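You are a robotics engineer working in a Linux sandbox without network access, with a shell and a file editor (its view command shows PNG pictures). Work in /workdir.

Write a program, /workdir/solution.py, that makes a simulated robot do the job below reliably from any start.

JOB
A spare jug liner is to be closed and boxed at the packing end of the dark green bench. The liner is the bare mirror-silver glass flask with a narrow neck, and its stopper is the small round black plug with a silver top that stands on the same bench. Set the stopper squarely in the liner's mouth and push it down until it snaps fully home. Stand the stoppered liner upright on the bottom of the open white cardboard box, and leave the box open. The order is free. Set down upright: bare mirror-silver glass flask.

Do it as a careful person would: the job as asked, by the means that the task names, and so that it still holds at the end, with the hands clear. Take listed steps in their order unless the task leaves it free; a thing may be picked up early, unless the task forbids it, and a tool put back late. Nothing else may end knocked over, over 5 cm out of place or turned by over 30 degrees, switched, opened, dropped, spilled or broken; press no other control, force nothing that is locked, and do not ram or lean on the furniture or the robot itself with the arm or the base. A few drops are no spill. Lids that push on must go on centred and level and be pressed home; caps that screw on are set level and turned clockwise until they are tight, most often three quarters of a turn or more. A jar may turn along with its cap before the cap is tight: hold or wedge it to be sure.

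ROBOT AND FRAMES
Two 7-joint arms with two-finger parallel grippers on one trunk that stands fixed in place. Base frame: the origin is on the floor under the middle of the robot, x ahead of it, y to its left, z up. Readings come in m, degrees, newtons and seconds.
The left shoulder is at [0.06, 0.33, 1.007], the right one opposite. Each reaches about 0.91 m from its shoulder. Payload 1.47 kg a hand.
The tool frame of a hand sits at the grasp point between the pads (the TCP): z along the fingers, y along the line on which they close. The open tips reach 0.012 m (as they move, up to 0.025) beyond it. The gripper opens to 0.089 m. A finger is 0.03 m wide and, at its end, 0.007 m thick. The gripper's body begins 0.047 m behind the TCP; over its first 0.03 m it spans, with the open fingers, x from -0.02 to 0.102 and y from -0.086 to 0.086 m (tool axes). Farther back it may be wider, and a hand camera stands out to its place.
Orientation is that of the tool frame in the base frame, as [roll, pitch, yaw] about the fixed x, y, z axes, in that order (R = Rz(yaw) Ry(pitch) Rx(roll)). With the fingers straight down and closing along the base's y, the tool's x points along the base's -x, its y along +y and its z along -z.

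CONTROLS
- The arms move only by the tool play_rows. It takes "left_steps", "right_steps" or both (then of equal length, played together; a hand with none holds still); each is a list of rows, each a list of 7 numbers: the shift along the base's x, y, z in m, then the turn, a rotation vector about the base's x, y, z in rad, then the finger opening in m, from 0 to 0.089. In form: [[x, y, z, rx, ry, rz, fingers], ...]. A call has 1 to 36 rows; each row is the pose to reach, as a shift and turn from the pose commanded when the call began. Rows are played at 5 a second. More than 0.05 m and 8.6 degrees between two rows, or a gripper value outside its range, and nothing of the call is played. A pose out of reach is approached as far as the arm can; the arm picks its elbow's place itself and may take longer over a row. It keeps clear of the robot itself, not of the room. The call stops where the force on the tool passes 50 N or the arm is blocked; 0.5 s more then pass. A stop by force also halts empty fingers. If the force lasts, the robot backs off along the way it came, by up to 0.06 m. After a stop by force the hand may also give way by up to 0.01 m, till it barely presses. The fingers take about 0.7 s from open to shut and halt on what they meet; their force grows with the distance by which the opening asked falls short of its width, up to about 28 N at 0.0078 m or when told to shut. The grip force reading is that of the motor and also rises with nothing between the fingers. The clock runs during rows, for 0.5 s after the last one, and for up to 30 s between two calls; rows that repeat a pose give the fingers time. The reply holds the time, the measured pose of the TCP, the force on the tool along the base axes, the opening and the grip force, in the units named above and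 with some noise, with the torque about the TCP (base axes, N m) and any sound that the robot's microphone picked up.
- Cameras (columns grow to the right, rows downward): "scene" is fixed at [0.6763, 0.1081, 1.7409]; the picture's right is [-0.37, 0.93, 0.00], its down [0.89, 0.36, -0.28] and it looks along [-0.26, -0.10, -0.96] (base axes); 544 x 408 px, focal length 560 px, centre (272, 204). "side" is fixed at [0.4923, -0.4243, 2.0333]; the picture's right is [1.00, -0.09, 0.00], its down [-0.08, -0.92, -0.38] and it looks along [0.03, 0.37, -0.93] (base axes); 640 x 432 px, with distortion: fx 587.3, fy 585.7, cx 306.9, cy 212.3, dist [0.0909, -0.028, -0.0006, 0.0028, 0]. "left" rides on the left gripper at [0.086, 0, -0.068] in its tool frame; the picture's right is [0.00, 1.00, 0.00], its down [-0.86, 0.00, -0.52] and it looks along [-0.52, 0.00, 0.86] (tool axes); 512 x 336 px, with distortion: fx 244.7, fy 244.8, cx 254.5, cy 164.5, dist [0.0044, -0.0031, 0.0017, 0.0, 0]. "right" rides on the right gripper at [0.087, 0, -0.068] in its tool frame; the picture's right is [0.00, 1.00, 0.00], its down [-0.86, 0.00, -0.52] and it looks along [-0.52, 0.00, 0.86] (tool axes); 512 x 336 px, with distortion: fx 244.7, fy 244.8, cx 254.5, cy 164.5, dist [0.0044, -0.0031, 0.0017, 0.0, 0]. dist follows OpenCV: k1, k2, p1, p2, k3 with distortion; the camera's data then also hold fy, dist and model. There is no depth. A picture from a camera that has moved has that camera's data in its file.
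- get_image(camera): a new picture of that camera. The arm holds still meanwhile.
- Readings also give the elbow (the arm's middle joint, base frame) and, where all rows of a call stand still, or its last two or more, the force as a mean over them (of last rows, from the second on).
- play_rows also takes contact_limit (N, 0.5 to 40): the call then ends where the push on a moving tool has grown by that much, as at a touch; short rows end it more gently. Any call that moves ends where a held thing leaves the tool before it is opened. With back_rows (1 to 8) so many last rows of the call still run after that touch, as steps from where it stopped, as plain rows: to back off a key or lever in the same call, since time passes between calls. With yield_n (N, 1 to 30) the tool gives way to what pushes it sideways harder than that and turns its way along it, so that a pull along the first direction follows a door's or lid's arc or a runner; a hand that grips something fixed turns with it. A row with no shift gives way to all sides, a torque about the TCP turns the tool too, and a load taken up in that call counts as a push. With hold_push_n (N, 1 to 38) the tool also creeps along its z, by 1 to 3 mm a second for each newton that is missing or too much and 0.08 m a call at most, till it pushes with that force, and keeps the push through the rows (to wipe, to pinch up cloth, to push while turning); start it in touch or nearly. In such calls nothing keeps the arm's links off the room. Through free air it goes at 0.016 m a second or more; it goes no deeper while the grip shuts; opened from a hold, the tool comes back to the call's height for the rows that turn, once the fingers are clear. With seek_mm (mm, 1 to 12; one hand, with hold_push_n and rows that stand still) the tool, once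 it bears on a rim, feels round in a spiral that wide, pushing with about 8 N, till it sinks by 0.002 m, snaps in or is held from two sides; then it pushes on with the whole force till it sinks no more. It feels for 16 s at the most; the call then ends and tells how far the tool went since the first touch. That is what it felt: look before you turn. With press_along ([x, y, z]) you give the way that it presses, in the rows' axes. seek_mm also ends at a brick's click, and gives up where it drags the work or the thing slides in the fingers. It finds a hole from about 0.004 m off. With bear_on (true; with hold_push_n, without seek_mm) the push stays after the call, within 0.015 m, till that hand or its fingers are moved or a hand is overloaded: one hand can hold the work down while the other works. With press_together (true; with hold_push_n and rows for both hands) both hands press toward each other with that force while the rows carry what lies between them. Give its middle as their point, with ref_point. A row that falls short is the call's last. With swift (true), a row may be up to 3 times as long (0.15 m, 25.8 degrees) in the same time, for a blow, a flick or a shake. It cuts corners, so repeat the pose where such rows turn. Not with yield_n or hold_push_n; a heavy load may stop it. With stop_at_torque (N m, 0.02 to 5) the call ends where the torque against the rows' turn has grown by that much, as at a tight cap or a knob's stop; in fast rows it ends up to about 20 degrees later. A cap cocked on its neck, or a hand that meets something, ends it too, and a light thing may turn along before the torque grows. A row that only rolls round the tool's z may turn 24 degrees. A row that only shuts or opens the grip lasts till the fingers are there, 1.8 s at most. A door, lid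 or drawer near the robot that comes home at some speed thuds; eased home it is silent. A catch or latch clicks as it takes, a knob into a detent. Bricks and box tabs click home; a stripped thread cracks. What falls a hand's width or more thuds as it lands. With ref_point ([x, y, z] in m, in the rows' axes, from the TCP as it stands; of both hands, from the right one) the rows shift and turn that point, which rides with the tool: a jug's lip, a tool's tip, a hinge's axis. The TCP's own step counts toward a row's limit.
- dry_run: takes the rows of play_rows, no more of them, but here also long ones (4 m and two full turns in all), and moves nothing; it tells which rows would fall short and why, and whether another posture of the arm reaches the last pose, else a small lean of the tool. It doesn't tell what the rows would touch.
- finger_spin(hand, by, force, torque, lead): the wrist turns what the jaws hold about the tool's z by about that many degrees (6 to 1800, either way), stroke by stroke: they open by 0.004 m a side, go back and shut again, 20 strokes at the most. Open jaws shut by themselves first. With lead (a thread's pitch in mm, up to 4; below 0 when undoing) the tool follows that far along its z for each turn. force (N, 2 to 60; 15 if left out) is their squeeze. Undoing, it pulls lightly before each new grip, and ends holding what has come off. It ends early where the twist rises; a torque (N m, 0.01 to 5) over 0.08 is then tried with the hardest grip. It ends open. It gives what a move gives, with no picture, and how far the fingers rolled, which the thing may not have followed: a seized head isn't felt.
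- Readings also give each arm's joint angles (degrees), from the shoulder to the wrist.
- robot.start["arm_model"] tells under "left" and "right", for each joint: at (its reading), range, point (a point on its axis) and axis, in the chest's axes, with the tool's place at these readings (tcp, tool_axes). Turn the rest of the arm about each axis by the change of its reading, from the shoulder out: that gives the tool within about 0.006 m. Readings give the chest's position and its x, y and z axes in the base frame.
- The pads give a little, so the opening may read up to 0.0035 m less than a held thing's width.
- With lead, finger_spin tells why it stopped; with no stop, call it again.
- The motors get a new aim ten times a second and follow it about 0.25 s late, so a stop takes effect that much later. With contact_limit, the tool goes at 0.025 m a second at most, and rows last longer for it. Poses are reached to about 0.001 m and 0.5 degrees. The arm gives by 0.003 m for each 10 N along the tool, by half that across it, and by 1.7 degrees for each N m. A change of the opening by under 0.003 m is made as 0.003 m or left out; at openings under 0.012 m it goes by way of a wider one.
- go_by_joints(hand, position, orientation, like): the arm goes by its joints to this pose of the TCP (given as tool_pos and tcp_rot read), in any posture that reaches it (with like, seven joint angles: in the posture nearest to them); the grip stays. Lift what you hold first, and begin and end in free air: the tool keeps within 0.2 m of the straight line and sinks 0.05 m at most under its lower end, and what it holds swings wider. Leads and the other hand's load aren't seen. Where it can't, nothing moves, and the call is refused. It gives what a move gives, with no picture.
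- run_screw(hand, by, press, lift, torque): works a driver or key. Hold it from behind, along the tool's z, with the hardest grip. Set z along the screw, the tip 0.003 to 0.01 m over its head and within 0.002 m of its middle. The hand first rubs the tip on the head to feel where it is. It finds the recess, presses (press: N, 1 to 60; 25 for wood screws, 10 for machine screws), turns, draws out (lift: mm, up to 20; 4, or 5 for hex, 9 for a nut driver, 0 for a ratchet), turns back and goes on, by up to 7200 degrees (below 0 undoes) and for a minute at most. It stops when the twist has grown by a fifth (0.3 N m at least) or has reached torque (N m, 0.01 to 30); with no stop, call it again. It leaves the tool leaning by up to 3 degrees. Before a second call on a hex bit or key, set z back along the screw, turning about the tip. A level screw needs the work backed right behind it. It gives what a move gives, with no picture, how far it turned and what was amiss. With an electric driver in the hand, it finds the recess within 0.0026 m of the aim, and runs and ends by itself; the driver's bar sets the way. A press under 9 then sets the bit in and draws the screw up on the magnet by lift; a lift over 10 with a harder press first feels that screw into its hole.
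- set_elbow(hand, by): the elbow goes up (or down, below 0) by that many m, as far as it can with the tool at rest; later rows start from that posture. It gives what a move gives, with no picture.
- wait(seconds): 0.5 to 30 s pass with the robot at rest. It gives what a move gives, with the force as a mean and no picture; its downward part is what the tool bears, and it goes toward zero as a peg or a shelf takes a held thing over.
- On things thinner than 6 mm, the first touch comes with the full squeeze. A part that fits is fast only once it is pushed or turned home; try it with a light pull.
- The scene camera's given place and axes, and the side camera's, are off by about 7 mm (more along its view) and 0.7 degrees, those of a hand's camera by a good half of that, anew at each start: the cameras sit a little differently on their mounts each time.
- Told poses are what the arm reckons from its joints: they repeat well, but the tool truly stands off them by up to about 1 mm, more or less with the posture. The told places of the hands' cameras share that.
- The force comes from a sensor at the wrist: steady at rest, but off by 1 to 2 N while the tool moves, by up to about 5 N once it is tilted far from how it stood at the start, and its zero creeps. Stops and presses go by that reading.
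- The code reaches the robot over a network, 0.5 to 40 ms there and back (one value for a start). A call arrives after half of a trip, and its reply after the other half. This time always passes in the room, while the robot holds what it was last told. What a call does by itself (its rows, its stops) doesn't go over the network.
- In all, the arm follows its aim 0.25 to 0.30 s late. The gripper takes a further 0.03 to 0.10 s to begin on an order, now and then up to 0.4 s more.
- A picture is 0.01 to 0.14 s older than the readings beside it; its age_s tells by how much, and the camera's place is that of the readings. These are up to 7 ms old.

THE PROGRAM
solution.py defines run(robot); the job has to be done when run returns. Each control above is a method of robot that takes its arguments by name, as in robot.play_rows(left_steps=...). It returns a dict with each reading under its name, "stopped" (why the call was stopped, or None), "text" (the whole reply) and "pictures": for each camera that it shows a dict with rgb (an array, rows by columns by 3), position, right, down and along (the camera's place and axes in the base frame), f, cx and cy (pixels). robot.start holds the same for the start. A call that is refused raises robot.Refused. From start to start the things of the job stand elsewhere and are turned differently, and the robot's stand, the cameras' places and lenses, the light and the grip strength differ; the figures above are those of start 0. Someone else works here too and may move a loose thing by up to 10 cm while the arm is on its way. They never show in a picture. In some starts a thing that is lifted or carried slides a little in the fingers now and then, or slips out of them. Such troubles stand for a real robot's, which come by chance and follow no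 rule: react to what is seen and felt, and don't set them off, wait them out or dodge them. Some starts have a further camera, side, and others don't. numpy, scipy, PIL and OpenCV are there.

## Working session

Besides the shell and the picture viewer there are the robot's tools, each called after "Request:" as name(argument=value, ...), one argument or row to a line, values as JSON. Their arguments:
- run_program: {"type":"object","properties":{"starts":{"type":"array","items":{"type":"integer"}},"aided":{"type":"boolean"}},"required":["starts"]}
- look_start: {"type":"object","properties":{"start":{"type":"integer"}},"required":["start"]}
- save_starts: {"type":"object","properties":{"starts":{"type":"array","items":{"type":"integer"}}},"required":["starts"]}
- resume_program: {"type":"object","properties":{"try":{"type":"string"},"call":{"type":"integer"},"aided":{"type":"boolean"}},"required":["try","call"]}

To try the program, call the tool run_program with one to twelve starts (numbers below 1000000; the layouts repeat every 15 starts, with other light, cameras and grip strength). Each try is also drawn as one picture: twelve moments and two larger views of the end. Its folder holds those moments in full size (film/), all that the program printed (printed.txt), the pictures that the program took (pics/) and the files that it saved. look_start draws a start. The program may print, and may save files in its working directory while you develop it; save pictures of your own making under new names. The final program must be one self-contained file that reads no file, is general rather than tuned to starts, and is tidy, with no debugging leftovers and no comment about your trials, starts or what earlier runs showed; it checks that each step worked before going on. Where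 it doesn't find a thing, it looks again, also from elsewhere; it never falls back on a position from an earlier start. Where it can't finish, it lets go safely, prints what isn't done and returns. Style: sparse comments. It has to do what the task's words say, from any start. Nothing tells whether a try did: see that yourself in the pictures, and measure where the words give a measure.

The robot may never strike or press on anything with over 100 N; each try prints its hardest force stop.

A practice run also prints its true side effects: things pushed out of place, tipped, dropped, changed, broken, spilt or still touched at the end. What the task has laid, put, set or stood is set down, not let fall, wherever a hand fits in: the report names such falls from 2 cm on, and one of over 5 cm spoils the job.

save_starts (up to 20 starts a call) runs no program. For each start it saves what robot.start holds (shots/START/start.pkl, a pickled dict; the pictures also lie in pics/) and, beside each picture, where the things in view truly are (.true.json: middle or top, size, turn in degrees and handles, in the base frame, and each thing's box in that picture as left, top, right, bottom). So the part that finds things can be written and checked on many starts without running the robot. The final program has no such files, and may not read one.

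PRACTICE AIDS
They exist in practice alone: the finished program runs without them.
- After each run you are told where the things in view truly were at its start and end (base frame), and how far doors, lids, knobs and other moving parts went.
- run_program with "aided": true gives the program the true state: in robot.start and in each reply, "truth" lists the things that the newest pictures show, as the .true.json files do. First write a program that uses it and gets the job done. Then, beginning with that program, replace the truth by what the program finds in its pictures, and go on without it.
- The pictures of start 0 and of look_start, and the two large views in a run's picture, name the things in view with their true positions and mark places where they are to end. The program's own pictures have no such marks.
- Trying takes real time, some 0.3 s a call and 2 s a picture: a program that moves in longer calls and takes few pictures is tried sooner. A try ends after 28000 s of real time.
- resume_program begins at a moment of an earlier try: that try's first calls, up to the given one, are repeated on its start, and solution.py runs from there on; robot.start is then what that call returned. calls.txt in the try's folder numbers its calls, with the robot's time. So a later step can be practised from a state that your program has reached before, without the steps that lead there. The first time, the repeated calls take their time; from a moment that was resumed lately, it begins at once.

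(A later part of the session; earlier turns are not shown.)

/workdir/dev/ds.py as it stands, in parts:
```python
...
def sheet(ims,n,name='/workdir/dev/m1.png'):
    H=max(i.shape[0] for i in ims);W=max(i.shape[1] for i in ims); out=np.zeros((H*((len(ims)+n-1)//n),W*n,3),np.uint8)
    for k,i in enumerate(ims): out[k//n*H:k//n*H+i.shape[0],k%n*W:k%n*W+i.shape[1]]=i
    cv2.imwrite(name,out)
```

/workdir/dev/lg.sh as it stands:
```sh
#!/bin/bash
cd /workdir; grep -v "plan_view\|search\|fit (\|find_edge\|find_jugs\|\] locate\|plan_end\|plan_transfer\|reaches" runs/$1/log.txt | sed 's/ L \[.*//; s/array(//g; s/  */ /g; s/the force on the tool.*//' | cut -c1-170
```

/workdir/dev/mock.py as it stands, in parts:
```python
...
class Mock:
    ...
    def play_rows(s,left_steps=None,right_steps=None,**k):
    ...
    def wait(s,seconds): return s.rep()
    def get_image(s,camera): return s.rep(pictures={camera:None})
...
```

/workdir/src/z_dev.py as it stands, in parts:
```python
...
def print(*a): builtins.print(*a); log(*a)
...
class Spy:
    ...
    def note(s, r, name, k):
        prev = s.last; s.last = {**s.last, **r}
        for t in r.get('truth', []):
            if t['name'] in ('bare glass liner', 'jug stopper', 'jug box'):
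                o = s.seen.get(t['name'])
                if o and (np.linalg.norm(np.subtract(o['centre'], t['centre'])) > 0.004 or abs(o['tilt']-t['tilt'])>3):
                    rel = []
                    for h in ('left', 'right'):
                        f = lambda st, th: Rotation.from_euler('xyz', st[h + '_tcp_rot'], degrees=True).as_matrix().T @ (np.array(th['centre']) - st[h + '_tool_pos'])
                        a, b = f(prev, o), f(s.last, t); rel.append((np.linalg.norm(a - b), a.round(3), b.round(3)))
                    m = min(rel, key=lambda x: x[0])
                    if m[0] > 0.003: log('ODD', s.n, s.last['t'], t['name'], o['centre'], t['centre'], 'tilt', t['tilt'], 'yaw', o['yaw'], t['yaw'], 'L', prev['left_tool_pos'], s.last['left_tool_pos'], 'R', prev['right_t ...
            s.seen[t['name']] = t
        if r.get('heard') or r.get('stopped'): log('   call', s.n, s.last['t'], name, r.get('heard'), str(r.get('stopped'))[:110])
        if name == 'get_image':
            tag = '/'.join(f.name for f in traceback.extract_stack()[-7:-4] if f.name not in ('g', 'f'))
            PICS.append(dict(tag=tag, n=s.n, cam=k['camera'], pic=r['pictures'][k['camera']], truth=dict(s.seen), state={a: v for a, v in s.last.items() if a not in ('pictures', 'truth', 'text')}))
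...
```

Request:
run_program(
  starts=[85,87],
  aided=true,
)

```text
start 85: the program ran to its end; ended at 361 s after 181 calls; force stops 0; side effects: none; picture: runs/042_start85/film.png
truly, at the start (base frame, m): bare glass liner middle [0.592, 0.069, 0.825], turned -108.0 degrees; gift box top [0.702, -0.226, 0.753], turned -22.0 degrees; jug box left flap middle [0.594, -0.183, 0.993], turned to 40.0 degrees (shut -90.0, open 40.0); jug stopper middle [0.6, 0.24, 0.777], turned -90.0 degrees; jug box front flap middle [0.668, -0.314, 0.998], turned to 35.0 degrees (shut -90.0, open 35.0); jug box back flap middle [0.735, -0.144, 1.002], turned to 25.0 degrees (shut -90.0, open 35.0); silicone seal ring middle [0.748, 0.381, 0.922], turned -127.0 degrees; vacuum jug middle [0.743, 0.366, 0.852], turned 70.0 degrees; jug box middle [0.702, -0.226, 0.859], turned -22.0 degrees
truly, at the end (base frame, m): bare glass liner middle [0.702, -0.224, 0.828], turned 100.0 degrees; gift box top [0.702, -0.226, 0.753], turned -22.0 degrees; jug box left flap middle [0.594, -0.183, 0.993], turned to 40.0 degrees (shut -90.0, open 40.0); jug box front flap middle [0.668, -0.314, 0.998], turned to 35.0 degrees (shut -90.0, open 35.0); jug stopper middle [0.702, -0.224, 0.919], turned 160.0 degrees
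truly, parts that move: jug box left flap turns from -90 (shut) to 40 (open) degrees: 40 at the start, 40 to 40 on the way, 40 at the end; jug box front flap turns from -90 (shut) to 35 (open) degrees: 35 at the start, 35 to 35 on the way, 35 at the end; jug box back flap turns from -90 (shut) to 35 (open) degrees: 25 at the start, 25 to 25 on the way, 25 at the end; jug box right flap turns from -90 (shut) to 40 (open) degrees: 40 at the start, 40 to 40 on the way, 40 at the end
Setback: a thing is not where it was seen before.
Setback: a thing is not where it was seen before.
Done: the stoppered liner stands upright in the open box.

start 87: the program ran to its end; ended at 312 s after 161 calls; force stops 0; side effects: liner broken; picture: runs/042_start87/film.png
truly, at the start (base frame, m): bare glass liner middle [0.564, 0.005, 0.825], turned 118.0 degrees; gift box top [0.617, -0.202, 0.753], turned 161.0 degrees; jug box right flap middle [0.507, -0.165, 0.993], turned to 40.0 degrees (shut -90.0, open 40.0); jug box back flap middle [0.588, -0.286, 1.002], turned to 25.0 degrees (shut -90.0, open 35.0); jug box front flap middle [0.647, -0.113, 0.998], turned to 35.0 degrees (shut -90.0, open 35.0); jug stopper middle [0.6, 0.14, 0.777], turned -90.0 degrees; jug box middle [0.617, -0.202, 0.859], turned 161.0 degrees; jug box left flap middle [0.727, -0.24, 0.993], turned to 40.0 degrees (shut -90.0, open 40.0); silicone seal ring middle [0.748, 0.281, 0.922], turned -127.0 degrees; vacuum jug middle [0.743, 0.266, 0.852], turned 70.0 degrees; vacuum jug's liner middle [0.748, 0.281, 0.844], turned -127.0 degrees; vacuum jug middle [0.708, 0.415, 0.852], turned 125.0 degrees; leak test card middle [0.73, 0.1, 0.75], turned -93.0 degrees
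truly, at the end (base frame, m): bare glass liner middle [7.645, -86.684, -60.028], turned 29.0 degrees; gift box top [0.606, -0.223, 0.753], turned 171.0 degrees; jug box right flap middle [0.491, -0.205, 0.993], turned to 40.0 degrees (shut -90.0, open 40.0); jug box back flap middle [0.592, -0.311, 1.002], turned to 25.0 degrees (shut -90.0, open 35.0); jug box front flap middle [0.621, -0.13, 0.998], turned to 35.0 degrees (shut -90.0, open 35.0); jug box middle [0.606, -0.223, 0.859], turned 171.0 degrees; jug box left flap middle [0.721, -0.241, 0.993], turned to 40.0 degrees (shut -90.0, open 40.0)
truly, parts that move: jug box right flap turns from -90 (shut) to 40 (open) degrees: 40 at the start, 40 to 40 on the way, 40 at the end; jug box back flap turns from -90 (shut) to 35 (open) degrees: 25 at the start, 25 to 25 on the way, 25 at the end; jug box front flap turns from -90 (shut) to 35 (open) degrees: 35 at the start, 35 to 35 on the way, 35 at the end; jug box left flap turns from -90 (shut) to 40 (open) degrees: 40 at the start, 40 to 40 on the way, 40 at the end
Setback: a thing is not where it was seen before.
Setback: the liner was not found.
Setback: the liner was not found.
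Setback: the liner was not found.
Setback: the liner was not found.
Setback: the liner was not found.
Setback: dev limit.
Not done: the liner is not stoppered and not standing in the box.
```

View /workdir/dev/m1.png

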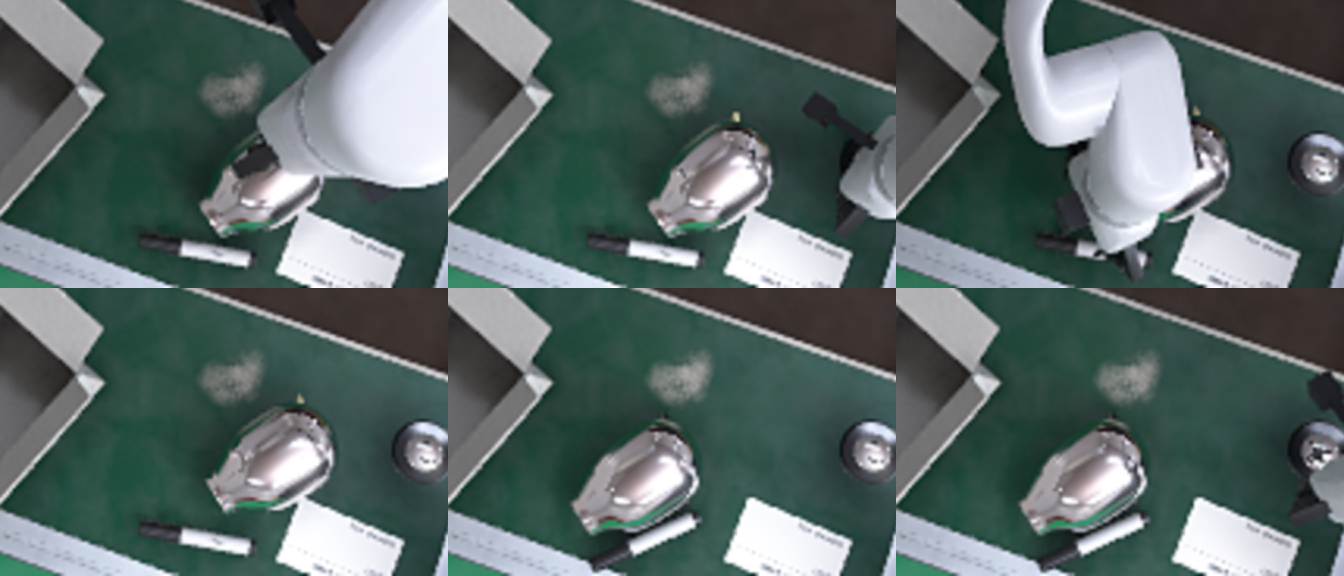

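```bash
cd /workdir; dev/lg.sh 042_start87; echo; dev/lg.sh 042_start85; grep -n "ODD" runs/042_start87/log.txt | cut -c1-330
```

```text
ODD 23 44.6 bare glass liner [0.564, 0.005, 0.825] [0.591, -0.065, 0.825] tilt 18 yaw 118.0 117.0
ODD 23 44.6 jug box [0.617, -0.202, 0.859] [0.616, -0.207, 0.86] tilt 0 yaw 161.0 163.0
Setback: a thing is not where it was seen before.
ODD 25 45.8 bare glass liner [0.589, -0.066, 0.825] [7.645, -86.684, -60.028] tilt 111 yaw 117.0 29.0
ODD 25 45.8 jug box [0.616, -0.208, 0.859] [0.606, -0.223, 0.859] tilt 0 yaw 163.0 171.0
 call 25 45.8 wait crash None
Setback: the liner was not found.
Setback: the liner was not found.
Setback: the liner was not found.
Setback: the liner was not found.
Setback: the liner was not found.
Setback: dev limit.
Not done: the liner is not stoppered and not standing in the box.
cpu 64.568568651

ODD 28 52.9 bare glass liner [0.592, 0.069, 0.825] [0.619, -0.021, 0.796] tilt 90 yaw -108.0 -120.0
[34] grasp 0.0683
[37] take 0.76
[39] measure_grip [-0.0012 -0.0005 -0.0001 -0.0241]
Setback: a thing is not where it was seen before.
 call 53 95.3 play_rows None stopped in row 15 (left hand): 
[53] touch_down 0.012143037301888038
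[55] put_back [ 0.5947 0.2464 0.8562 70.9861 -0.0241]
[57] identify [ 0.595 0.2462 0.7958 0.491 91.5876]
[59] identify [ 0.5476 0.0184 0.796 149.3069]
[59] plan_righting [('right', [ 0.5506, 0.0166, 0.796 , -210.6931, -70. ]), [ 0.6063, 0.0028, 0.9005, -210.6931, 20. ])), ('right', [ 0.5506, 0.0166, 0.796 , -210.6931, -
[67] grasp 0.0461
ODD 68 134.1 bare glass liner [0.619, -0.022, 0.796] [0.617, -0.003, 0.826] tilt 9 yaw -119.0 -143.0
 call 69 135.5 play_rows None stopped in row 4 (right hand): 
ODD 70 137.0 bare glass liner [0.617, -0.003, 0.826] [0.521, 0.041, 0.796] tilt 90 yaw -143.0 -122.0
Setback: a thing is not where it was seen before.
[97] identify [ 0.5953 0.2463 0.7958 0.2358 91.7137]
[99] identify [ 0.456 0.0824 0.7954 149.1303]
[99] plan_righting [('right', [ 0.459 , 0.0806, 0.796 , -210.8697, -60. ]), [ 0.5496, 0.0265, 0.9005, -210.8697, 30. ])), ('right', [ 0.459 , 0.0806, 0.796 , -30.8697, 60
[106] grasp 0.0464
 call 108 221.2 play_rows None stopped in row 4 (right hand): 
[123] grasp 0.0683
[126] take 0.61
[128] measure_grip [-0.0003 -0.0004 0.0008 0.1309]
[130] measure_grip [-0.0001 -0.0004 0.0004 0.131 ]
[132] measure_grip [ 0.0001 -0.0004 0.0001 0.131 ]
 call 135 265.5 play_rows None stopped in row 10 (left hand): 
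[135] touch_down 0.011310355271448969
[135] enter_mouth None
 call 142 273.4 play_rows snap None
[143] press True
[163] grasp 0.0689
[166] take 2.69
[169] measure_grip [ 0.0003 0.0004 0.0011 -18.081 ]
[172] measure_grip [ 0.0005 0.0005 0.0013 -18.081 ]
 call 173 347.4 play_rows None stopped in row 15 (right hand): 
[173] touch_down 0.012481673751525535
Done: the stoppered liner stands upright in the open box.
cpu 37.73782386
15:ODD 23 44.6 bare glass liner [0.564, 0.005, 0.825] [0.591, -0.065, 0.825] tilt 18 yaw 118.0 117.0 L [0.4547, 0.162, 1.0545] [0.5695, 0.0066, 0.9658] R [0.3298, -0.3303, 1.1498] [0.3298, -0.3303, 1.1498] [0.235 0.335 0.324] [0.16  0.337 0.324]
16:ODD 23 44.6 jug box [0.617, -0.202, 0.859] [0.616, -0.207, 0.86] tilt 0 yaw 161.0 163.0 L [0.4547, 0.162, 1.0545] [0.5695, 0.0066, 0.9658] R [0.3298, -0.3303, 1.1498] [0.3298, -0.3303, 1.1498] [0.022 0.314 0.29 ] [0.018 0.312 0.289]
19:ODD 25 45.8 bare glass liner [0.589, -0.066, 0.825] [7.645, -86.684, -60.028] tilt 111 yaw 117.0 29.0 L [0.5695, 0.0066, 0.9658] [0.5692, 0.0069, 0.9655] R [0.3298, -0.3303, 1.1498] [0.3298, -0.3303, 1.1498] [0.16  0.335 0.324] [-83.648 -22.554  61.217]
20:ODD 25 45.8 jug box [0.616, -0.208, 0.859] [0.606, -0.223, 0.859] tilt 0 yaw 163.0 171.0 L [0.5695, 0.0066, 0.9658] [0.5692, 0.0069, 0.9655] R [0.3298, -0.3303, 1.1498] [0.3298, -0.3303, 1.1498] [-0.168  0.142  0.107] [-0.186  0.14   0.107]
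```

View /workdir/runs/042_start87/film.png

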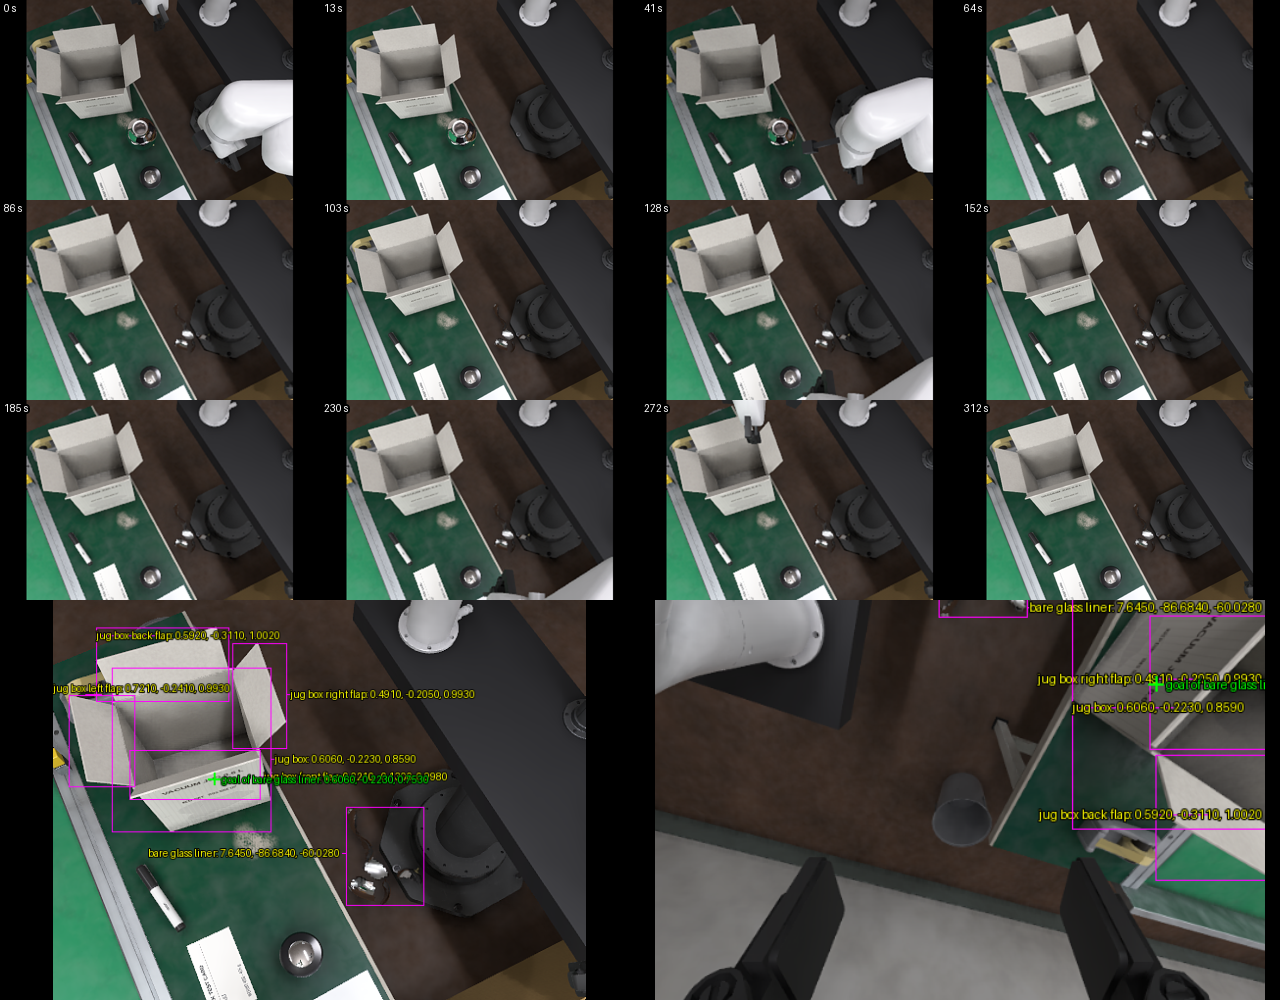

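```bash
cd /workdir; for f in $(grep -l "plan_righting \[(" runs/*/log.txt); do echo "== $f"; grep -A14 "plan_righting \[(" $f | grep "plan_righting\|ODD\|grasp\|Setback" | sed 's/ L \[.*R \[.*\] \(\[.*\] \[.*\]\)$/ \1/; s/array(//g; s/  */ /g' | cut -c1-150; done; sed -n 10,16p runs/042_start87/log.txt | cut -c1-200
```

```text
== runs/028_start36/log.txt
[57] plan_righting [('right', [ 0.5892, 0.0185, 0.796 , -57.0182, 0. ]), [ 0.5318, 0.027 , 0.9005, -57.0182, 90. ])), ('right', [ 0.5892, 0.0185, 0.79
== runs/030_start40/log.txt
[18] plan_righting [('left', [ 0.7679, 0.1634, 0.796 , 7.2525, 13. ]), [ 0.6283, 0.0701, 0.9005, 7.2525, 103. ])), ('left', [ 0.7679, 0.1634, 0.796 , 
ODD 24 98.4 bare glass liner [0.691, 0.156, 0.797] [0.622, 0.071, 0.826] tilt 6 yaw -85.0 -107.0 [ 0.081 0.003 -0.002] [ 0.079 0.002 -0.007]
ODD 26 101.2 bare glass liner [0.622, 0.071, 0.826] [0.617, 0.073, 0.826] tilt 2 yaw -107.0 -107.0 [ 0.079 0.001 -0.008] [ 0.078 0.005 -0.011]
== runs/031_start59/log.txt
[60] plan_righting [('left', [ 0.6316, 0.1088, 0.796 , 245.1019, -26. ]), [ 0.5872, 0.0131, 0.9005, 210.1019, -116. ])), ('left', [ 0.6316, 0.1088, 0.
Setback: the fingers did not close on the liner's lip.
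[88] plan_righting [('left', [ 0.6318, 0.1087, 0.796 , 244.679 , -26. ]), [ 0.5867, 0.0134, 0.9005, 209.679 , -116. ])), ('left', [ 0.6318, 0.1087, 0.
Setback: the fingers did not close on the liner's lip.
Setback: dev limit.
Setback: dev limit.
Setback: dev limit.
Setback: dev limit.
== runs/033_start57/log.txt
[18] plan_righting [('left', [ 0.5593, -0.0154, 0.796 , 228.2278, 13. ]), [ 0.5946, 0.0233, 0.9005, 263.2278, 103. ])), ('left', [ 0.5593, -0.0154, 0.
[24] grasp 0.0461
Setback: no hand has room to take the stopper as it lies.
== runs/034_start57/log.txt
[18] plan_righting [('left', [ 0.5594, -0.0153, 0.796 , 228.2947, 13. ]), [ 0.5946, 0.0235, 0.9005, 263.2947, 103. ])), ('left', [ 0.5594, -0.0153, 0.
[24] grasp 0.0463
ODD 34 134.9 jug stopper [0.681, 0.146, 0.779] [0.683, 0.141, 0.778] tilt 70 yaw 20.0 19.0 [0.323 0.493 0.374] [0.318 0.493 0.375]
[34] grasp 0.0696
== runs/036_start59/log.txt
[19] plan_righting [('left', [ 0.635 , 0.1034, 0.796 , 246.8961, 0. ]), [ 0.5936, 0.0063, 0.9005, 211.8961, -90. ])), ('left', [ 0.635 , 0.1034, 0.796
[19] plan_righting [('left', [ 0.635 , 0.1034, 0.796 , 246.8961, 0. ]), [ 0.5936, 0.0063, 0.9005, 211.8961, -90. ])), ('left', [ 0.635 , 0.1034, 0.796
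ODD 25 194.0 bare glass liner [0.602, 0.043, 0.796] [0.605, 0.038, 0.796] tilt 90 yaw -24.0 -25.0 [-0.075 -0.007 0.016] [-0.078 -0.003 0.016]
[25] grasp 0.0464
== runs/042_start85/log.txt
[59] plan_righting [('right', [ 0.5506, 0.0166, 0.796 , -210.6931, -70. ]), [ 0.6063, 0.0028, 0.9005, -210.6931, 20. ])), ('right', [ 0.5506, 0.0166, 
[67] grasp 0.0461
ODD 68 134.1 bare glass liner [0.619, -0.022, 0.796] [0.617, -0.003, 0.826] tilt 9 yaw -119.0 -143.0 [ 0.032 -0.002 0.09 ] [ 0.043 -0.001 0.086]
ODD 70 137.0 bare glass liner [0.617, -0.003, 0.826] [0.521, 0.041, 0.796] tilt 90 yaw -143.0 -122.0 [ 0.043 -0.001 0.086] [-0.044 0.011 0.15 ]
Setback: a thing is not where it was seen before.
[99] plan_righting [('right', [ 0.459 , 0.0806, 0.796 , -210.8697, -60. ]), [ 0.5496, 0.0265, 0.9005, -210.8697, 30. ])), ('right', [ 0.459 , 0.0806, 
[106] grasp 0.0464
[21] search [[0.609, 0.0, 0.568, 0.004], [0.206, 0.0, 0.722, 0.46], [0.204, 0.0, 0.782, 0.302]]
[21] search [[0.352, 9.0, 0.7, 0.176], [0.316, 26.0, 0.692, 0.012], [0.311, 23.0, 0.824, 0.436]]
[21] search [[0.412, 0.0, 0.6, 0.142], [0.183, 0.0, 0.808, 0.418], [0.178, 0.0, 0.57, -0.006]]
[21] plan_transfer ('left', array([  0.6   ,   0.142 ,   0.796 , 270.8045,   0.    ]), np.float64(0.0208))
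[21] plan_view [  0.5696   0.0071   0.9656 242.3104   0.    ]
ODD 23 44.6 bare glass liner [0.564, 0.005, 0.825] [0.591, -0.065, 0.825] tilt 18 yaw 118.0 117.0 L [0.4547, 0.162, 1.0545] [0.5695, 0.0066, 0.9658] R [0.3298, -0.3303, 1.1498] [0.3298, -0.3303, 1.149
ODD 23 44.6 jug box [0.617, -0.202, 0.859] [0.616, -0.207, 0.86] tilt 0 yaw 161.0 163.0 L [0.4547, 0.162, 1.0545] [0.5695, 0.0066, 0.9658] R [0.3298, -0.3303, 1.1498] [0.3298, -0.3303, 1.1498] [0.022 
```

```bash
cd /workdir; cat > solution.py <<'EOF'
import pickle
def run(robot):
    out=[]
    def snap():
        r=robot.wait(seconds=0.6); d={k:v for k,v in r.items() if k!='pictures'}
        pics={}
        for c in ('left','right','scene'):
            q=robot.get_image(camera=c); pics[c]=q['pictures'][c]; d.setdefault('truths',[]).extend(q.get('truth',[]))
        out.append((d,pics)); return r
    r=snap()
    h=min(('left','right'),key=lambda h:r[h+'_opening'])
    robot.play_rows(**{h+'_steps':[[0,0,0.004,0,0,0,0],[0,0,0.008,0,0,0,0],[0,0,0.008,0,0,0,0]]})
    snap()
    pickle.dump((h,out),open('hang.pkl','wb'))
EOF
for r in 042_start85 030_start40 034_start57 036_start59; do echo $r; grep -n "" runs/$r/calls.txt | sed -n '1,400p' | awk -v r=$r '{printf "%s ", $0} END{print ""}' | sed 's/[0-9]*://g; s/play_rows/p/g; s/get_image/g/g; s/ s / /g' | grep -o "[0-9]* [0-9.]* dry_run.\{0,110\}"; done
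```

```text
042_start85
64 120.9 dry_run 65 122.4 p 66 125.1 p 67 126.9 p 68 134.1 p 69 135.5 p 70 137.0 p 71 138.8 p 72 140.9 p 73 142.5 p 74 143.8 s
103 206.5 dry_run 104 208.0 p 105 210.7 p 106 212.5 p 107 219.9 p 108 221.2 p 109 222.8 p 110 224.3 p 111 226.5 p 112 228.0 p 1
030_start40
47 85.2 dry_run 48 86.8 p 49 89.5 p 50 91.3 p 51 98.4 p 52 99.6 p 53 101.2 p 54 102.9 p 55 105.1 p 56 106.7 p 57 112.1 p 58 1
034_start57
49 93.3 dry_run 50 95.7 p 51 98.4 p 52 100.2 p 53 107.9 p 54 109.5 p 55 111.0 p 56 112.8 p 57 114.9 p 58 116.5 p 59 124.2 p 6
036_start59
63 126.0 dry_run 64 127.5 p 65 130.2 p 66 132.0 p 67 133.1 wait 68 135.6 wait 69 137.6 p 70 142.2 p 71 143.3 wait 72 146.7 p 7
94 187.9 dry_run 95 189.5 p 96 192.2 p 97 194.0 p 98 201.7 p 99 203.2 p 100 204.8 p 101 206.5 p 102 208.7 p 103 210.2 p 104 21
```

Request:
resume_program(
  try="042_start85",
  call=68,
  aided=true,
)

```text
start 85: the program ran to its end; ended at 138 s after 9 calls; force stops 0; side effects: liner is still touched; picture: runs/043_start85/film.png
truly, at the start (base frame, m): bare glass liner middle [0.592, 0.069, 0.825], turned -108.0 degrees; gift box top [0.702, -0.226, 0.753], turned -22.0 degrees; jug box left flap middle [0.594, -0.183, 0.993], turned to 40.0 degrees (shut -90.0, open 40.0); jug stopper middle [0.6, 0.24, 0.777], turned -90.0 degrees; jug box front flap middle [0.668, -0.314, 0.998], turned to 35.0 degrees (shut -90.0, open 35.0); jug box back flap middle [0.735, -0.144, 1.002], turned to 25.0 degrees (shut -90.0, open 35.0); silicone seal ring middle [0.748, 0.381, 0.922], turned -127.0 degrees; vacuum jug middle [0.743, 0.366, 0.852], turned 70.0 degrees; jug box middle [0.702, -0.226, 0.859], turned -22.0 degrees
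truly, at the end (base frame, m): bare glass liner middle [0.616, -0.002, 0.83], turned -142.0 degrees; gift box top [0.702, -0.226, 0.753], turned -22.0 degrees; jug box left flap middle [0.594, -0.183, 0.993], turned to 40.0 degrees (shut -90.0, open 40.0); jug box back flap middle [0.735, -0.144, 1.002], turned to 25.0 degrees (shut -90.0, open 35.0); marker pen middle [0.77, 0.04, 0.759], turned -80.0 degrees; jug box middle [0.702, -0.226, 0.859], turned -22.0 degrees; jug stopper middle [0.595, 0.246, 0.777], turned -75.0 degrees; leak test card middle [0.73, 0.2, 0.75], turned -93.0 degrees; jug box front flap middle [0.668, -0.314, 0.998], turned to 35.0 degrees (shut -90.0, open 35.0); jug box right flap middle [0.811, -0.269, 0.993], turned to 40.0 degrees (shut -90.0, open 40.0); vacuum jug middle [0.743, 0.366, 0.852], turned 70.0 degrees; silicone seal ring middle [0.748, 0.381, 0.922], turned -127.0 degrees; vacuum jug's liner middle [0.748, 0.381, 0.844], turned -127.0 degrees; tape dispenser middle [0.72, -0.38, 0.786], turned 0.0 degrees; jug base middle [0.748, 0.381, 0.759], turned 70.0 degrees
truly, parts that move: jug box left flap turns from -90 (shut) to 40 (open) degrees: 40 at the start, 40 to 40 on the way, 40 at the end; jug box front flap turns from -90 (shut) to 35 (open) degrees: 35 at the start, 35 to 35 on the way, 35 at the end; jug box back flap turns from -90 (shut) to 35 (open) degrees: 25 at the start, 25 to 25 on the way, 25 at the end; jug box right flap turns from -90 (shut) to 40 (open) degrees: 40 at the start, 40 to 40 on the way, 40 at the end
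```

Request:
resume_program(
  try="042_start85",
  call=107,
  aided=true,
)

```text
start 85: the program ran to its end; ended at 223 s after 9 calls; force stops 0; side effects: liner is still touched; picture: runs/044_start85/film.png
truly, at the start (base frame, m): bare glass liner middle [0.592, 0.069, 0.825], turned -108.0 degrees; gift box top [0.702, -0.226, 0.753], turned -22.0 degrees; jug box left flap middle [0.594, -0.183, 0.993], turned to 40.0 degrees (shut -90.0, open 40.0); jug stopper middle [0.6, 0.24, 0.777], turned -90.0 degrees; jug box front flap middle [0.668, -0.314, 0.998], turned to 35.0 degrees (shut -90.0, open 35.0); jug box back flap middle [0.735, -0.144, 1.002], turned to 25.0 degrees (shut -90.0, open 35.0); silicone seal ring middle [0.748, 0.381, 0.922], turned -127.0 degrees; vacuum jug middle [0.743, 0.366, 0.852], turned 70.0 degrees; jug box middle [0.702, -0.226, 0.859], turned -22.0 degrees
truly, at the end (base frame, m): bare glass liner middle [0.549, 0.024, 0.834], turned -143.0 degrees; gift box top [0.702, -0.226, 0.753], turned -22.0 degrees; jug box left flap middle [0.594, -0.183, 0.993], turned to 40.0 degrees (shut -90.0, open 40.0); jug box back flap middle [0.735, -0.144, 1.002], turned to 25.0 degrees (shut -90.0, open 35.0); jug stopper middle [0.595, 0.246, 0.777], turned -75.0 degrees; marker pen middle [0.77, 0.04, 0.759], turned -80.0 degrees; leak test card middle [0.73, 0.2, 0.75], turned -93.0 degrees; jug box middle [0.702, -0.226, 0.859], turned -22.0 degrees; jug box front flap middle [0.668, -0.314, 0.998], turned to 35.0 degrees (shut -90.0, open 35.0); jug box right flap middle [0.811, -0.269, 0.993], turned to 40.0 degrees (shut -90.0, open 40.0); vacuum jug middle [0.743, 0.366, 0.852],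 turned 70.0 degrees; silicone seal ring middle [0.748, 0.381, 0.922], turned -127.0 degrees; vacuum jug's liner middle [0.748, 0.381, 0.844], turned -127.0 degrees; jug base middle [0.748, 0.381, 0.759], turned 70.0 degrees
truly, parts that move: jug box left flap turns from -90 (shut) to 40 (open) degrees: 40 at the start, 40 to 40 on the way, 40 at the end; jug box front flap turns from -90 (shut) to 35 (open) degrees: 35 at the start, 35 to 35 on the way, 35 at the end; jug box back flap turns from -90 (shut) to 35 (open) degrees: 25 at the start, 25 to 25 on the way, 25 at the end; jug box right flap turns from -90 (shut) to 40 (open) degrees: 40 at the start, 40 to 40 on the way, 40 at the end
```

Request:
resume_program(
  try="030_start40",
  call=51,
  aided=true,
)

```text
start 40: the program ran to its end; ended at 102 s after 9 calls; force stops 0; side effects: liner is still touched; picture: runs/045_start40/film.png
truly, at the start (base frame, m): bare glass liner middle [0.592, 0.069, 0.825], turned -108.0 degrees; gift box top [0.702, -0.226, 0.753], turned -22.0 degrees; jug box left flap middle [0.594, -0.183, 0.993], turned to 40.0 degrees (shut -90.0, open 40.0); jug box back flap middle [0.735, -0.144, 1.002], turned to 25.0 degrees (shut -90.0, open 35.0); jug box front flap middle [0.668, -0.314, 0.998], turned to 35.0 degrees (shut -90.0, open 35.0); jug box middle [0.702, -0.226, 0.859], turned -22.0 degrees; jug stopper middle [0.6, 0.24, 0.777], turned -90.0 degrees; jug box right flap middle [0.811, -0.269, 0.993], turned to 40.0 degrees (shut -90.0, open 40.0); silicone seal ring middle [0.748, 0.381, 0.922], turned -127.0 degrees; vacuum jug middle [0.743, 0.366, 0.852], turned 70.0 degrees; vacuum jug's liner middle [0.748, 0.381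, 0.844], turned -127.0 degrees; leak test card middle [0.73, 0.2, 0.75], turned -93.0 degrees
truly, at the end (base frame, m): bare glass liner middle [0.624, 0.072, 0.831], turned -106.0 degrees; gift box top [0.702, -0.226, 0.753], turned -22.0 degrees; jug stopper middle [0.6, 0.24, 0.777], turned -90.0 degrees; marker pen middle [0.77, 0.04, 0.759], turned -80.0 degrees; leak test card middle [0.74, 0.201, 0.75], turned -91.0 degrees; jug box back flap middle [0.735, -0.144, 1.002], turned to 25.0 degrees (shut -90.0, open 35.0); jug box left flap middle [0.594, -0.183, 0.993], turned to 40.0 degrees (shut -90.0, open 40.0); jug box middle [0.702, -0.226, 0.859], turned -22.0 degrees; vacuum jug middle [0.743, 0.366, 0.852], turned 70.0 degrees; silicone seal ring middle [0.748, 0.381, 0.922], turned -127.0 degrees; vacuum jug's liner middle [0.748, 0.381, 0.844], turned -127.0 degrees; jug box front flap middle [0.668, -0.314, 0.998], turned to 35.0 degrees (shut -90.0, open 35.0); jug base middle [0.748, 0.381, 0.759], turned 70.0 degrees; jug box right flap middle [0.811, -0.269, 0.993], turned to 40.0 degrees (shut -90.0, open 40.0)
truly, parts that move: jug box left flap turns from -90 (shut) to 40 (open) degrees: 40 at the start, 40 to 40 on the way, 40 at the end; jug box back flap turns from -90 (shut) to 35 (open) degrees: 25 at the start, 25 to 25 on the way, 25 at the end; jug box front flap turns from -90 (shut) to 35 (open) degrees: 35 at the start, 35 to 35 on the way, 35 at the end; jug box right flap turns from -90 (shut) to 40 (open) degrees: 40 at the start, 40 to 40 on the way, 40 at the end
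```

Request:
resume_program(
  try="034_start57",
  call=53,
  aided=true,
)

```text
start 57: the program ran to its end; ended at 111 s after 9 calls; force stops 0; side effects: stopper tipped; liner is still touched; picture: runs/046_start57/film.png
truly, at the start (base frame, m): bare glass liner middle [0.564, 0.005, 0.825], turned 118.0 degrees; gift box top [0.617, -0.202, 0.753], turned 161.0 degrees; jug box right flap middle [0.507, -0.165, 0.993], turned to 40.0 degrees (shut -90.0, open 40.0); jug box back flap middle [0.588, -0.286, 1.002], turned to 25.0 degrees (shut -90.0, open 35.0); jug box front flap middle [0.647, -0.113, 0.998], turned to 35.0 degrees (shut -90.0, open 35.0); jug box middle [0.617, -0.202, 0.859], turned 161.0 degrees; jug box left flap middle [0.727, -0.24, 0.993], turned to 40.0 degrees (shut -90.0, open 40.0); jug stopper middle [0.6, 0.14, 0.777], turned -90.0 degrees
truly, at the end (base frame, m): bare glass liner middle [0.594, 0.024, 0.835], turned 151.0 degrees; gift box top [0.617, -0.202, 0.753], turned 161.0 degrees; jug box front flap middle [0.647, -0.113, 0.998], turned to 35.0 degrees (shut -90.0, open 35.0); jug stopper middle [0.681, 0.146, 0.779], turned 20.0 degrees; leak test card middle [0.73, 0.1, 0.75], turned -93.0 degrees; jug box right flap middle [0.507, -0.165, 0.993], turned to 40.0 degrees (shut -90.0, open 40.0); jug box middle [0.617, -0.202, 0.859], turned 161.0 degrees; marker pen middle [0.77, -0.06, 0.759], turned -80.0 degrees; vacuum jug middle [0.743, 0.266, 0.852], turned 70.0 degrees; silicone seal ring middle [0.748, 0.281, 0.922], turned -127.0 degrees; vacuum jug's liner middle [0.748, 0.281, 0.844], turned -127.0 degrees; jug box back flap middle [0.588, -0.286, 1.002], turned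 to 25.0 degrees (shut -90.0, open 35.0); jug box left flap middle [0.727, -0.24, 0.993], turned to 40.0 degrees (shut -90.0, open 40.0); jug base middle [0.748, 0.281, 0.759], turned 70.0 degrees; packing paper middle [0.664, 0.39, 0.75], its own corners [[0.514, 0.57, 0.75], [0.514, 0.21, 0.75], [0.814, 0.21, 0.75], [0.814, 0.57, 0.75]], 100% lying open; vacuum jug middle [0.707, 0.415, 0.852], turned 125.0 degrees
truly, parts that move: jug box right flap turns from -90 (shut) to 40 (open) degrees: 40 at the start, 40 to 40 on the way, 40 at the end; jug box back flap turns from -90 (shut) to 35 (open) degrees: 25 at the start, 25 to 25 on the way, 25 at the end; jug box front flap turns from -90 (shut) to 35 (open) degrees: 35 at the start, 35 to 35 on the way, 35 at the end; jug box left flap turns from -90 (shut) to 40 (open) degrees: 40 at the start, 40 to 40 on the way, 40 at the end
```

Request:
resume_program(
  try="036_start59",
  call=98,
  aided=true,
)

```text
start 59: the program ran to its end; ended at 205 s after 9 calls; force stops 0; side effects: liner is still touched; picture: runs/047_start59/film.png
truly, at the start (base frame, m): bare glass liner middle [0.601, 0.069, 0.825], turned -100.0 degrees; gift box top [0.689, -0.237, 0.753], turned 180.0 degrees; jug box right flap middle [0.572, -0.237, 0.993], turned to 40.0 degrees (shut -90.0, open 40.0); jug box front flap middle [0.689, -0.143, 0.998], turned to 35.0 degrees (shut -90.0, open 35.0); jug box back flap middle [0.688, -0.326, 1.002], turned to 25.0 degrees (shut -90.0, open 35.0); jug stopper middle [0.6, 0.19, 0.777], turned -90.0 degrees; jug box middle [0.689, -0.237, 0.859], turned 180.0 degrees
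truly, at the end (base frame, m): bare glass liner middle [0.594, 0.007, 0.835], turned -126.0 degrees; gift box top [0.689, -0.237, 0.753], turned 180.0 degrees; jug box front flap middle [0.689, -0.143, 0.998], turned to 35.0 degrees (shut -90.0, open 35.0); jug stopper middle [0.6, 0.189, 0.777], turned 150.0 degrees; marker pen middle [0.77, -0.01, 0.759], turned -80.0 degrees; jug box right flap middle [0.572, -0.237, 0.993], turned to 40.0 degrees (shut -90.0, open 40.0); jug box middle [0.689, -0.237, 0.859], turned 180.0 degrees; leak test card middle [0.73, 0.15, 0.75], turned -93.0 degrees; jug box left flap middle [0.806, -0.238, 0.993], turned to 40.0 degrees (shut -90.0, open 40.0); jug box back flap middle [0.688, -0.326, 1.002], turned to 25.0 degrees (shut -90.0, open 35.0); vacuum jug middle [0.743, 0.316, 0.852], turned 70.0 degrees; silicone seal ring middle [0.748, 0.331, 0.922], turned -127.0 degrees; vacuum jug's liner middle [0.748, 0.331, 0.844], turned -127.0 degrees; jug base middle [0.748, 0.331, 0.759], turned 70.0 degrees
truly, parts that move: jug box right flap turns from -90 (shut) to 40 (open) degrees: 40 at the start, 40 to 40 on the way, 40 at the end; jug box front flap turns from -90 (shut) to 35 (open) degrees: 35 at the start, 35 to 35 on the way, 35 at the end; jug box back flap turns from -90 (shut) to 35 (open) degrees: 25 at the start, 25 to 25 on the way, 25 at the end; jug box left flap turns from -90 (shut) to 40 (open) degrees: 40 at the start, 40 to 40 on the way, 40 at the end
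```

```bash
cd /workdir; cp old/final_a.py solution.py; cd dev; cat > hg.py <<'EOF'
from ds import *
ims=[]
for r in sorted(glob.glob('/workdir/runs/04[3-7]_*')):
    h,out=pickle.load(open(r+'/hang.pkl','rb'))
    for d,p in out:
        T=[t for t in d['truths'] if t['name']=='bare glass liner'][-1]
        print(r[-11:],h,d[h+'_tool_pos'],d[h+'_tcp_rot'],'F',d[h+'_mean force'],'T',d[h+'_wrist_torque'],T['centre'],T['tilt'])
    ims.append(out[1][1][h]['rgb'][:,:,::-1].copy())
sheet(ims,3)
EOF
python hg.py
```

```text
043_start85 right [0.6062, 0.002, 0.9218] [-179.7, 19.4, -30.5] F [0.55, -1.11, 3.98] T [-0.12, 0.08, -0.01] [0.617, -0.003, 0.826] 9
043_start85 right [0.606, 0.0026, 0.9261] [-179.7, 19.6, -30.4] F [0.51, -0.26, -2.95] T [0.06, 0.1, -0.01] [0.616, -0.002, 0.83] 9
044_start85 right [0.552, 0.0251, 0.917] [179.8, 30.5, -30.9] F [0.51, -0.64, -2.86] T [0.09, 0.05, -0.05] [0.549, 0.024, 0.826] 2
044_start85 right [0.5513, 0.0254, 0.9252] [179.8, 30.5, -30.9] F [0.56, -0.73, -2.92] T [0.09, 0.07, -0.04] [0.549, 0.024, 0.834] 2
045_start40 left [0.6108, 0.0657, 0.9054] [0.5, 77.2, 7.2] F [-1.66, 0.16, 2.99] T [0.02, 0.12, -0.02] [0.624, 0.069, 0.826] 3
045_start40 left [0.6112, 0.0675, 0.9106] [1.4, 77.2, 8.4] F [-0.16, 0.09, -3.01] T [0.0, -0.07, -0.01] [0.624, 0.072, 0.831] 4
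046_start57 left [0.5972, 0.0409, 0.9049] [-0.4, 77.3, -97.0] F [0.05, 0.2, -2.13] T [0.07, -0.02, -0.03] [0.594, 0.024, 0.827] 1
046_start57 left [0.5971, 0.0411, 0.9125] [-0.4, 77.3, -97.1] F [0.13, 0.16, -2.28] T [0.06, -0.02, -0.01] [0.594, 0.024, 0.835] 1
047_start59 left [0.5802, -0.0023, 0.9058] [-138.7, -90.0, -9.5] F [-0.58, 1.75, -0.43] T [-0.14, 0.33, -0.36] [0.594, 0.007, 0.827] 1
047_start59 left [0.5803, -0.0019, 0.9138] [-134.8, -90.0, -13.4] F [-0.27, 1.79, -0.42] T [-0.13, 0.32, -0.35] [0.594, 0.007, 0.835] 1
```

View /workdir/dev/m1.png

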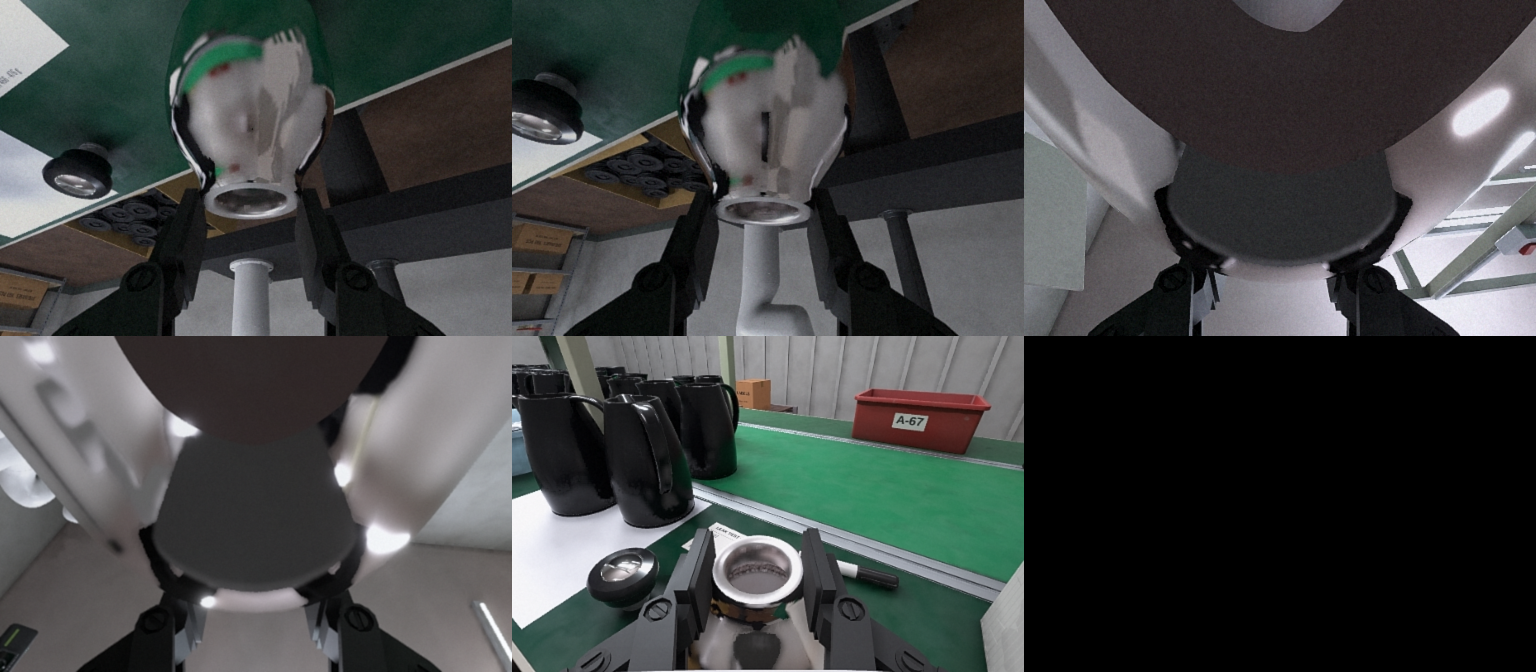

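```bash
cd /workdir; cat > solution.py <<'EOF'
def run(robot):
    r=robot.wait(seconds=0.6)
    h=min(('left','right'),key=lambda h:r[h+'_opening'])
    out=[]
    for k in range(11):
        r=robot.play_rows(**{h+'_steps':[[0,0,0.005,0,0,0,0],[0,0,0.01,0,0,0,0],[0,0,0.01,0,0,0,0],[0,0,0.01,0,0,0,0]]})
        q=robot.get_image(camera=h)
        T=[t for t in q['truth'] if t['name']=='bare glass liner']
        out.append(f"z {r[h+'_tool_pos'][2]:.4f} F {r[h+'_mean force'][2]} op {r[h+'_opening']} g {r[h+'_grip_force']} "+(f"{T[0]['centre'][2]} rise {90-T[0]['tilt']}" if T else ''))
    open('log.txt','w').write('\n'.join(out)+'\n')
EOF
```

```text
(no output)
```

Request:
resume_program(
  try="042_start85",
  call=106,
  aided=true,
)

```text
start 85: the program ran to its end; ended at 229 s after 23 calls; force stops 0; side effects: liner is still touched; picture: runs/048_start85/film.png
truly, at the start (base frame, m): bare glass liner middle [0.592, 0.069, 0.825], turned -108.0 degrees; gift box top [0.702, -0.226, 0.753], turned -22.0 degrees; jug box left flap middle [0.594, -0.183, 0.993], turned to 40.0 degrees (shut -90.0, open 40.0); jug stopper middle [0.6, 0.24, 0.777], turned -90.0 degrees; jug box front flap middle [0.668, -0.314, 0.998], turned to 35.0 degrees (shut -90.0, open 35.0); jug box back flap middle [0.735, -0.144, 1.002], turned to 25.0 degrees (shut -90.0, open 35.0); silicone seal ring middle [0.748, 0.381, 0.922], turned -127.0 degrees; vacuum jug middle [0.743, 0.366, 0.852], turned 70.0 degrees; jug box middle [0.702, -0.226, 0.859], turned -22.0 degrees
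truly, at the end (base frame, m): bare glass liner middle [0.48, 0.066, 0.822], turned -139.0 degrees; gift box top [0.702, -0.226, 0.753], turned -22.0 degrees; jug stopper middle [0.595, 0.246, 0.777], turned -75.0 degrees; jug box left flap middle [0.594, -0.183, 0.993], turned to 40.0 degrees (shut -90.0, open 40.0); leak test card middle [0.73, 0.2, 0.75], turned -93.0 degrees; marker pen middle [0.77, 0.04, 0.759], turned -80.0 degrees; jug box back flap middle [0.735, -0.144, 1.002], turned to 25.0 degrees (shut -90.0, open 35.0); jug box middle [0.702, -0.226, 0.859], turned -22.0 degrees; vacuum jug middle [0.743, 0.366, 0.852], turned 70.0 degrees; silicone seal ring middle [0.748, 0.381, 0.922], turned -127.0 degrees; vacuum jug's liner middle [0.748, 0.381, 0.844], turned -127.0 degrees; jug base middle [0.748, 0.381, 0.759], turned 70.0 degrees
truly, parts that move: jug box left flap turns from -90 (shut) to 40 (open) degrees: 40 at the start, 40 to 40 on the way, 40 at the end; jug box front flap turns from -90 (shut) to 35 (open) degrees: 35 at the start, 35 to 35 on the way, 35 at the end; jug box back flap turns from -90 (shut) to 35 (open) degrees: 25 at the start, 25 to 25 on the way, 25 at the end; jug box right flap turns from -90 (shut) to 40 (open) degrees: 40 at the start, 40 to 40 on the way, 40 at the end
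```

Request:
resume_program(
  try="034_start57",
  call=52,
  aided=true,
)

```text
start 57: the program ran to its end; ended at 116 s after 23 calls; force stops 0; side effects: liner tipped; stopper tipped; liner is still touched; picture: runs/049_start57/film.png
truly, at the start (base frame, m): bare glass liner middle [0.564, 0.005, 0.825], turned 118.0 degrees; gift box top [0.617, -0.202, 0.753], turned 161.0 degrees; jug box right flap middle [0.507, -0.165, 0.993], turned to 40.0 degrees (shut -90.0, open 40.0); jug box back flap middle [0.588, -0.286, 1.002], turned to 25.0 degrees (shut -90.0, open 35.0); jug box front flap middle [0.647, -0.113, 0.998], turned to 35.0 degrees (shut -90.0, open 35.0); jug box middle [0.617, -0.202, 0.859], turned 161.0 degrees; jug box left flap middle [0.727, -0.24, 0.993], turned to 40.0 degrees (shut -90.0, open 40.0); jug stopper middle [0.6, 0.14, 0.777], turned -90.0 degrees
truly, at the end (base frame, m): bare glass liner middle [0.608, 0.04, 0.906], turned 139.0 degrees; gift box top [0.617, -0.202, 0.753], turned 161.0 degrees; jug box front flap middle [0.647, -0.113, 0.998], turned to 35.0 degrees (shut -90.0, open 35.0); jug box right flap middle [0.507, -0.165, 0.993], turned to 40.0 degrees (shut -90.0, open 40.0); jug box middle [0.617, -0.202, 0.859], turned 161.0 degrees; jug stopper middle [0.681, 0.146, 0.779], turned 20.0 degrees; leak test card middle [0.73, 0.1, 0.75], turned -93.0 degrees; marker pen middle [0.77, -0.06, 0.759], turned -80.0 degrees; jug box back flap middle [0.588, -0.286, 1.002], turned to 25.0 degrees (shut -90.0, open 35.0); jug box left flap middle [0.727, -0.24, 0.993], turned to 40.0 degrees (shut -90.0, open 40.0); vacuum jug middle [0.743, 0.266, 0.852], turned 70.0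 degrees; silicone seal ring middle [0.748, 0.281, 0.922], turned -127.0 degrees; vacuum jug's liner middle [0.748, 0.281, 0.844], turned -127.0 degrees; jug base middle [0.748, 0.281, 0.759], turned 70.0 degrees
truly, parts that move: jug box right flap turns from -90 (shut) to 40 (open) degrees: 40 at the start, 40 to 40 on the way, 40 at the end; jug box back flap turns from -90 (shut) to 35 (open) degrees: 25 at the start, 25 to 25 on the way, 25 at the end; jug box front flap turns from -90 (shut) to 35 (open) degrees: 35 at the start, 35 to 35 on the way, 35 at the end; jug box left flap turns from -90 (shut) to 40 (open) degrees: 40 at the start, 40 to 40 on the way, 40 at the end
```

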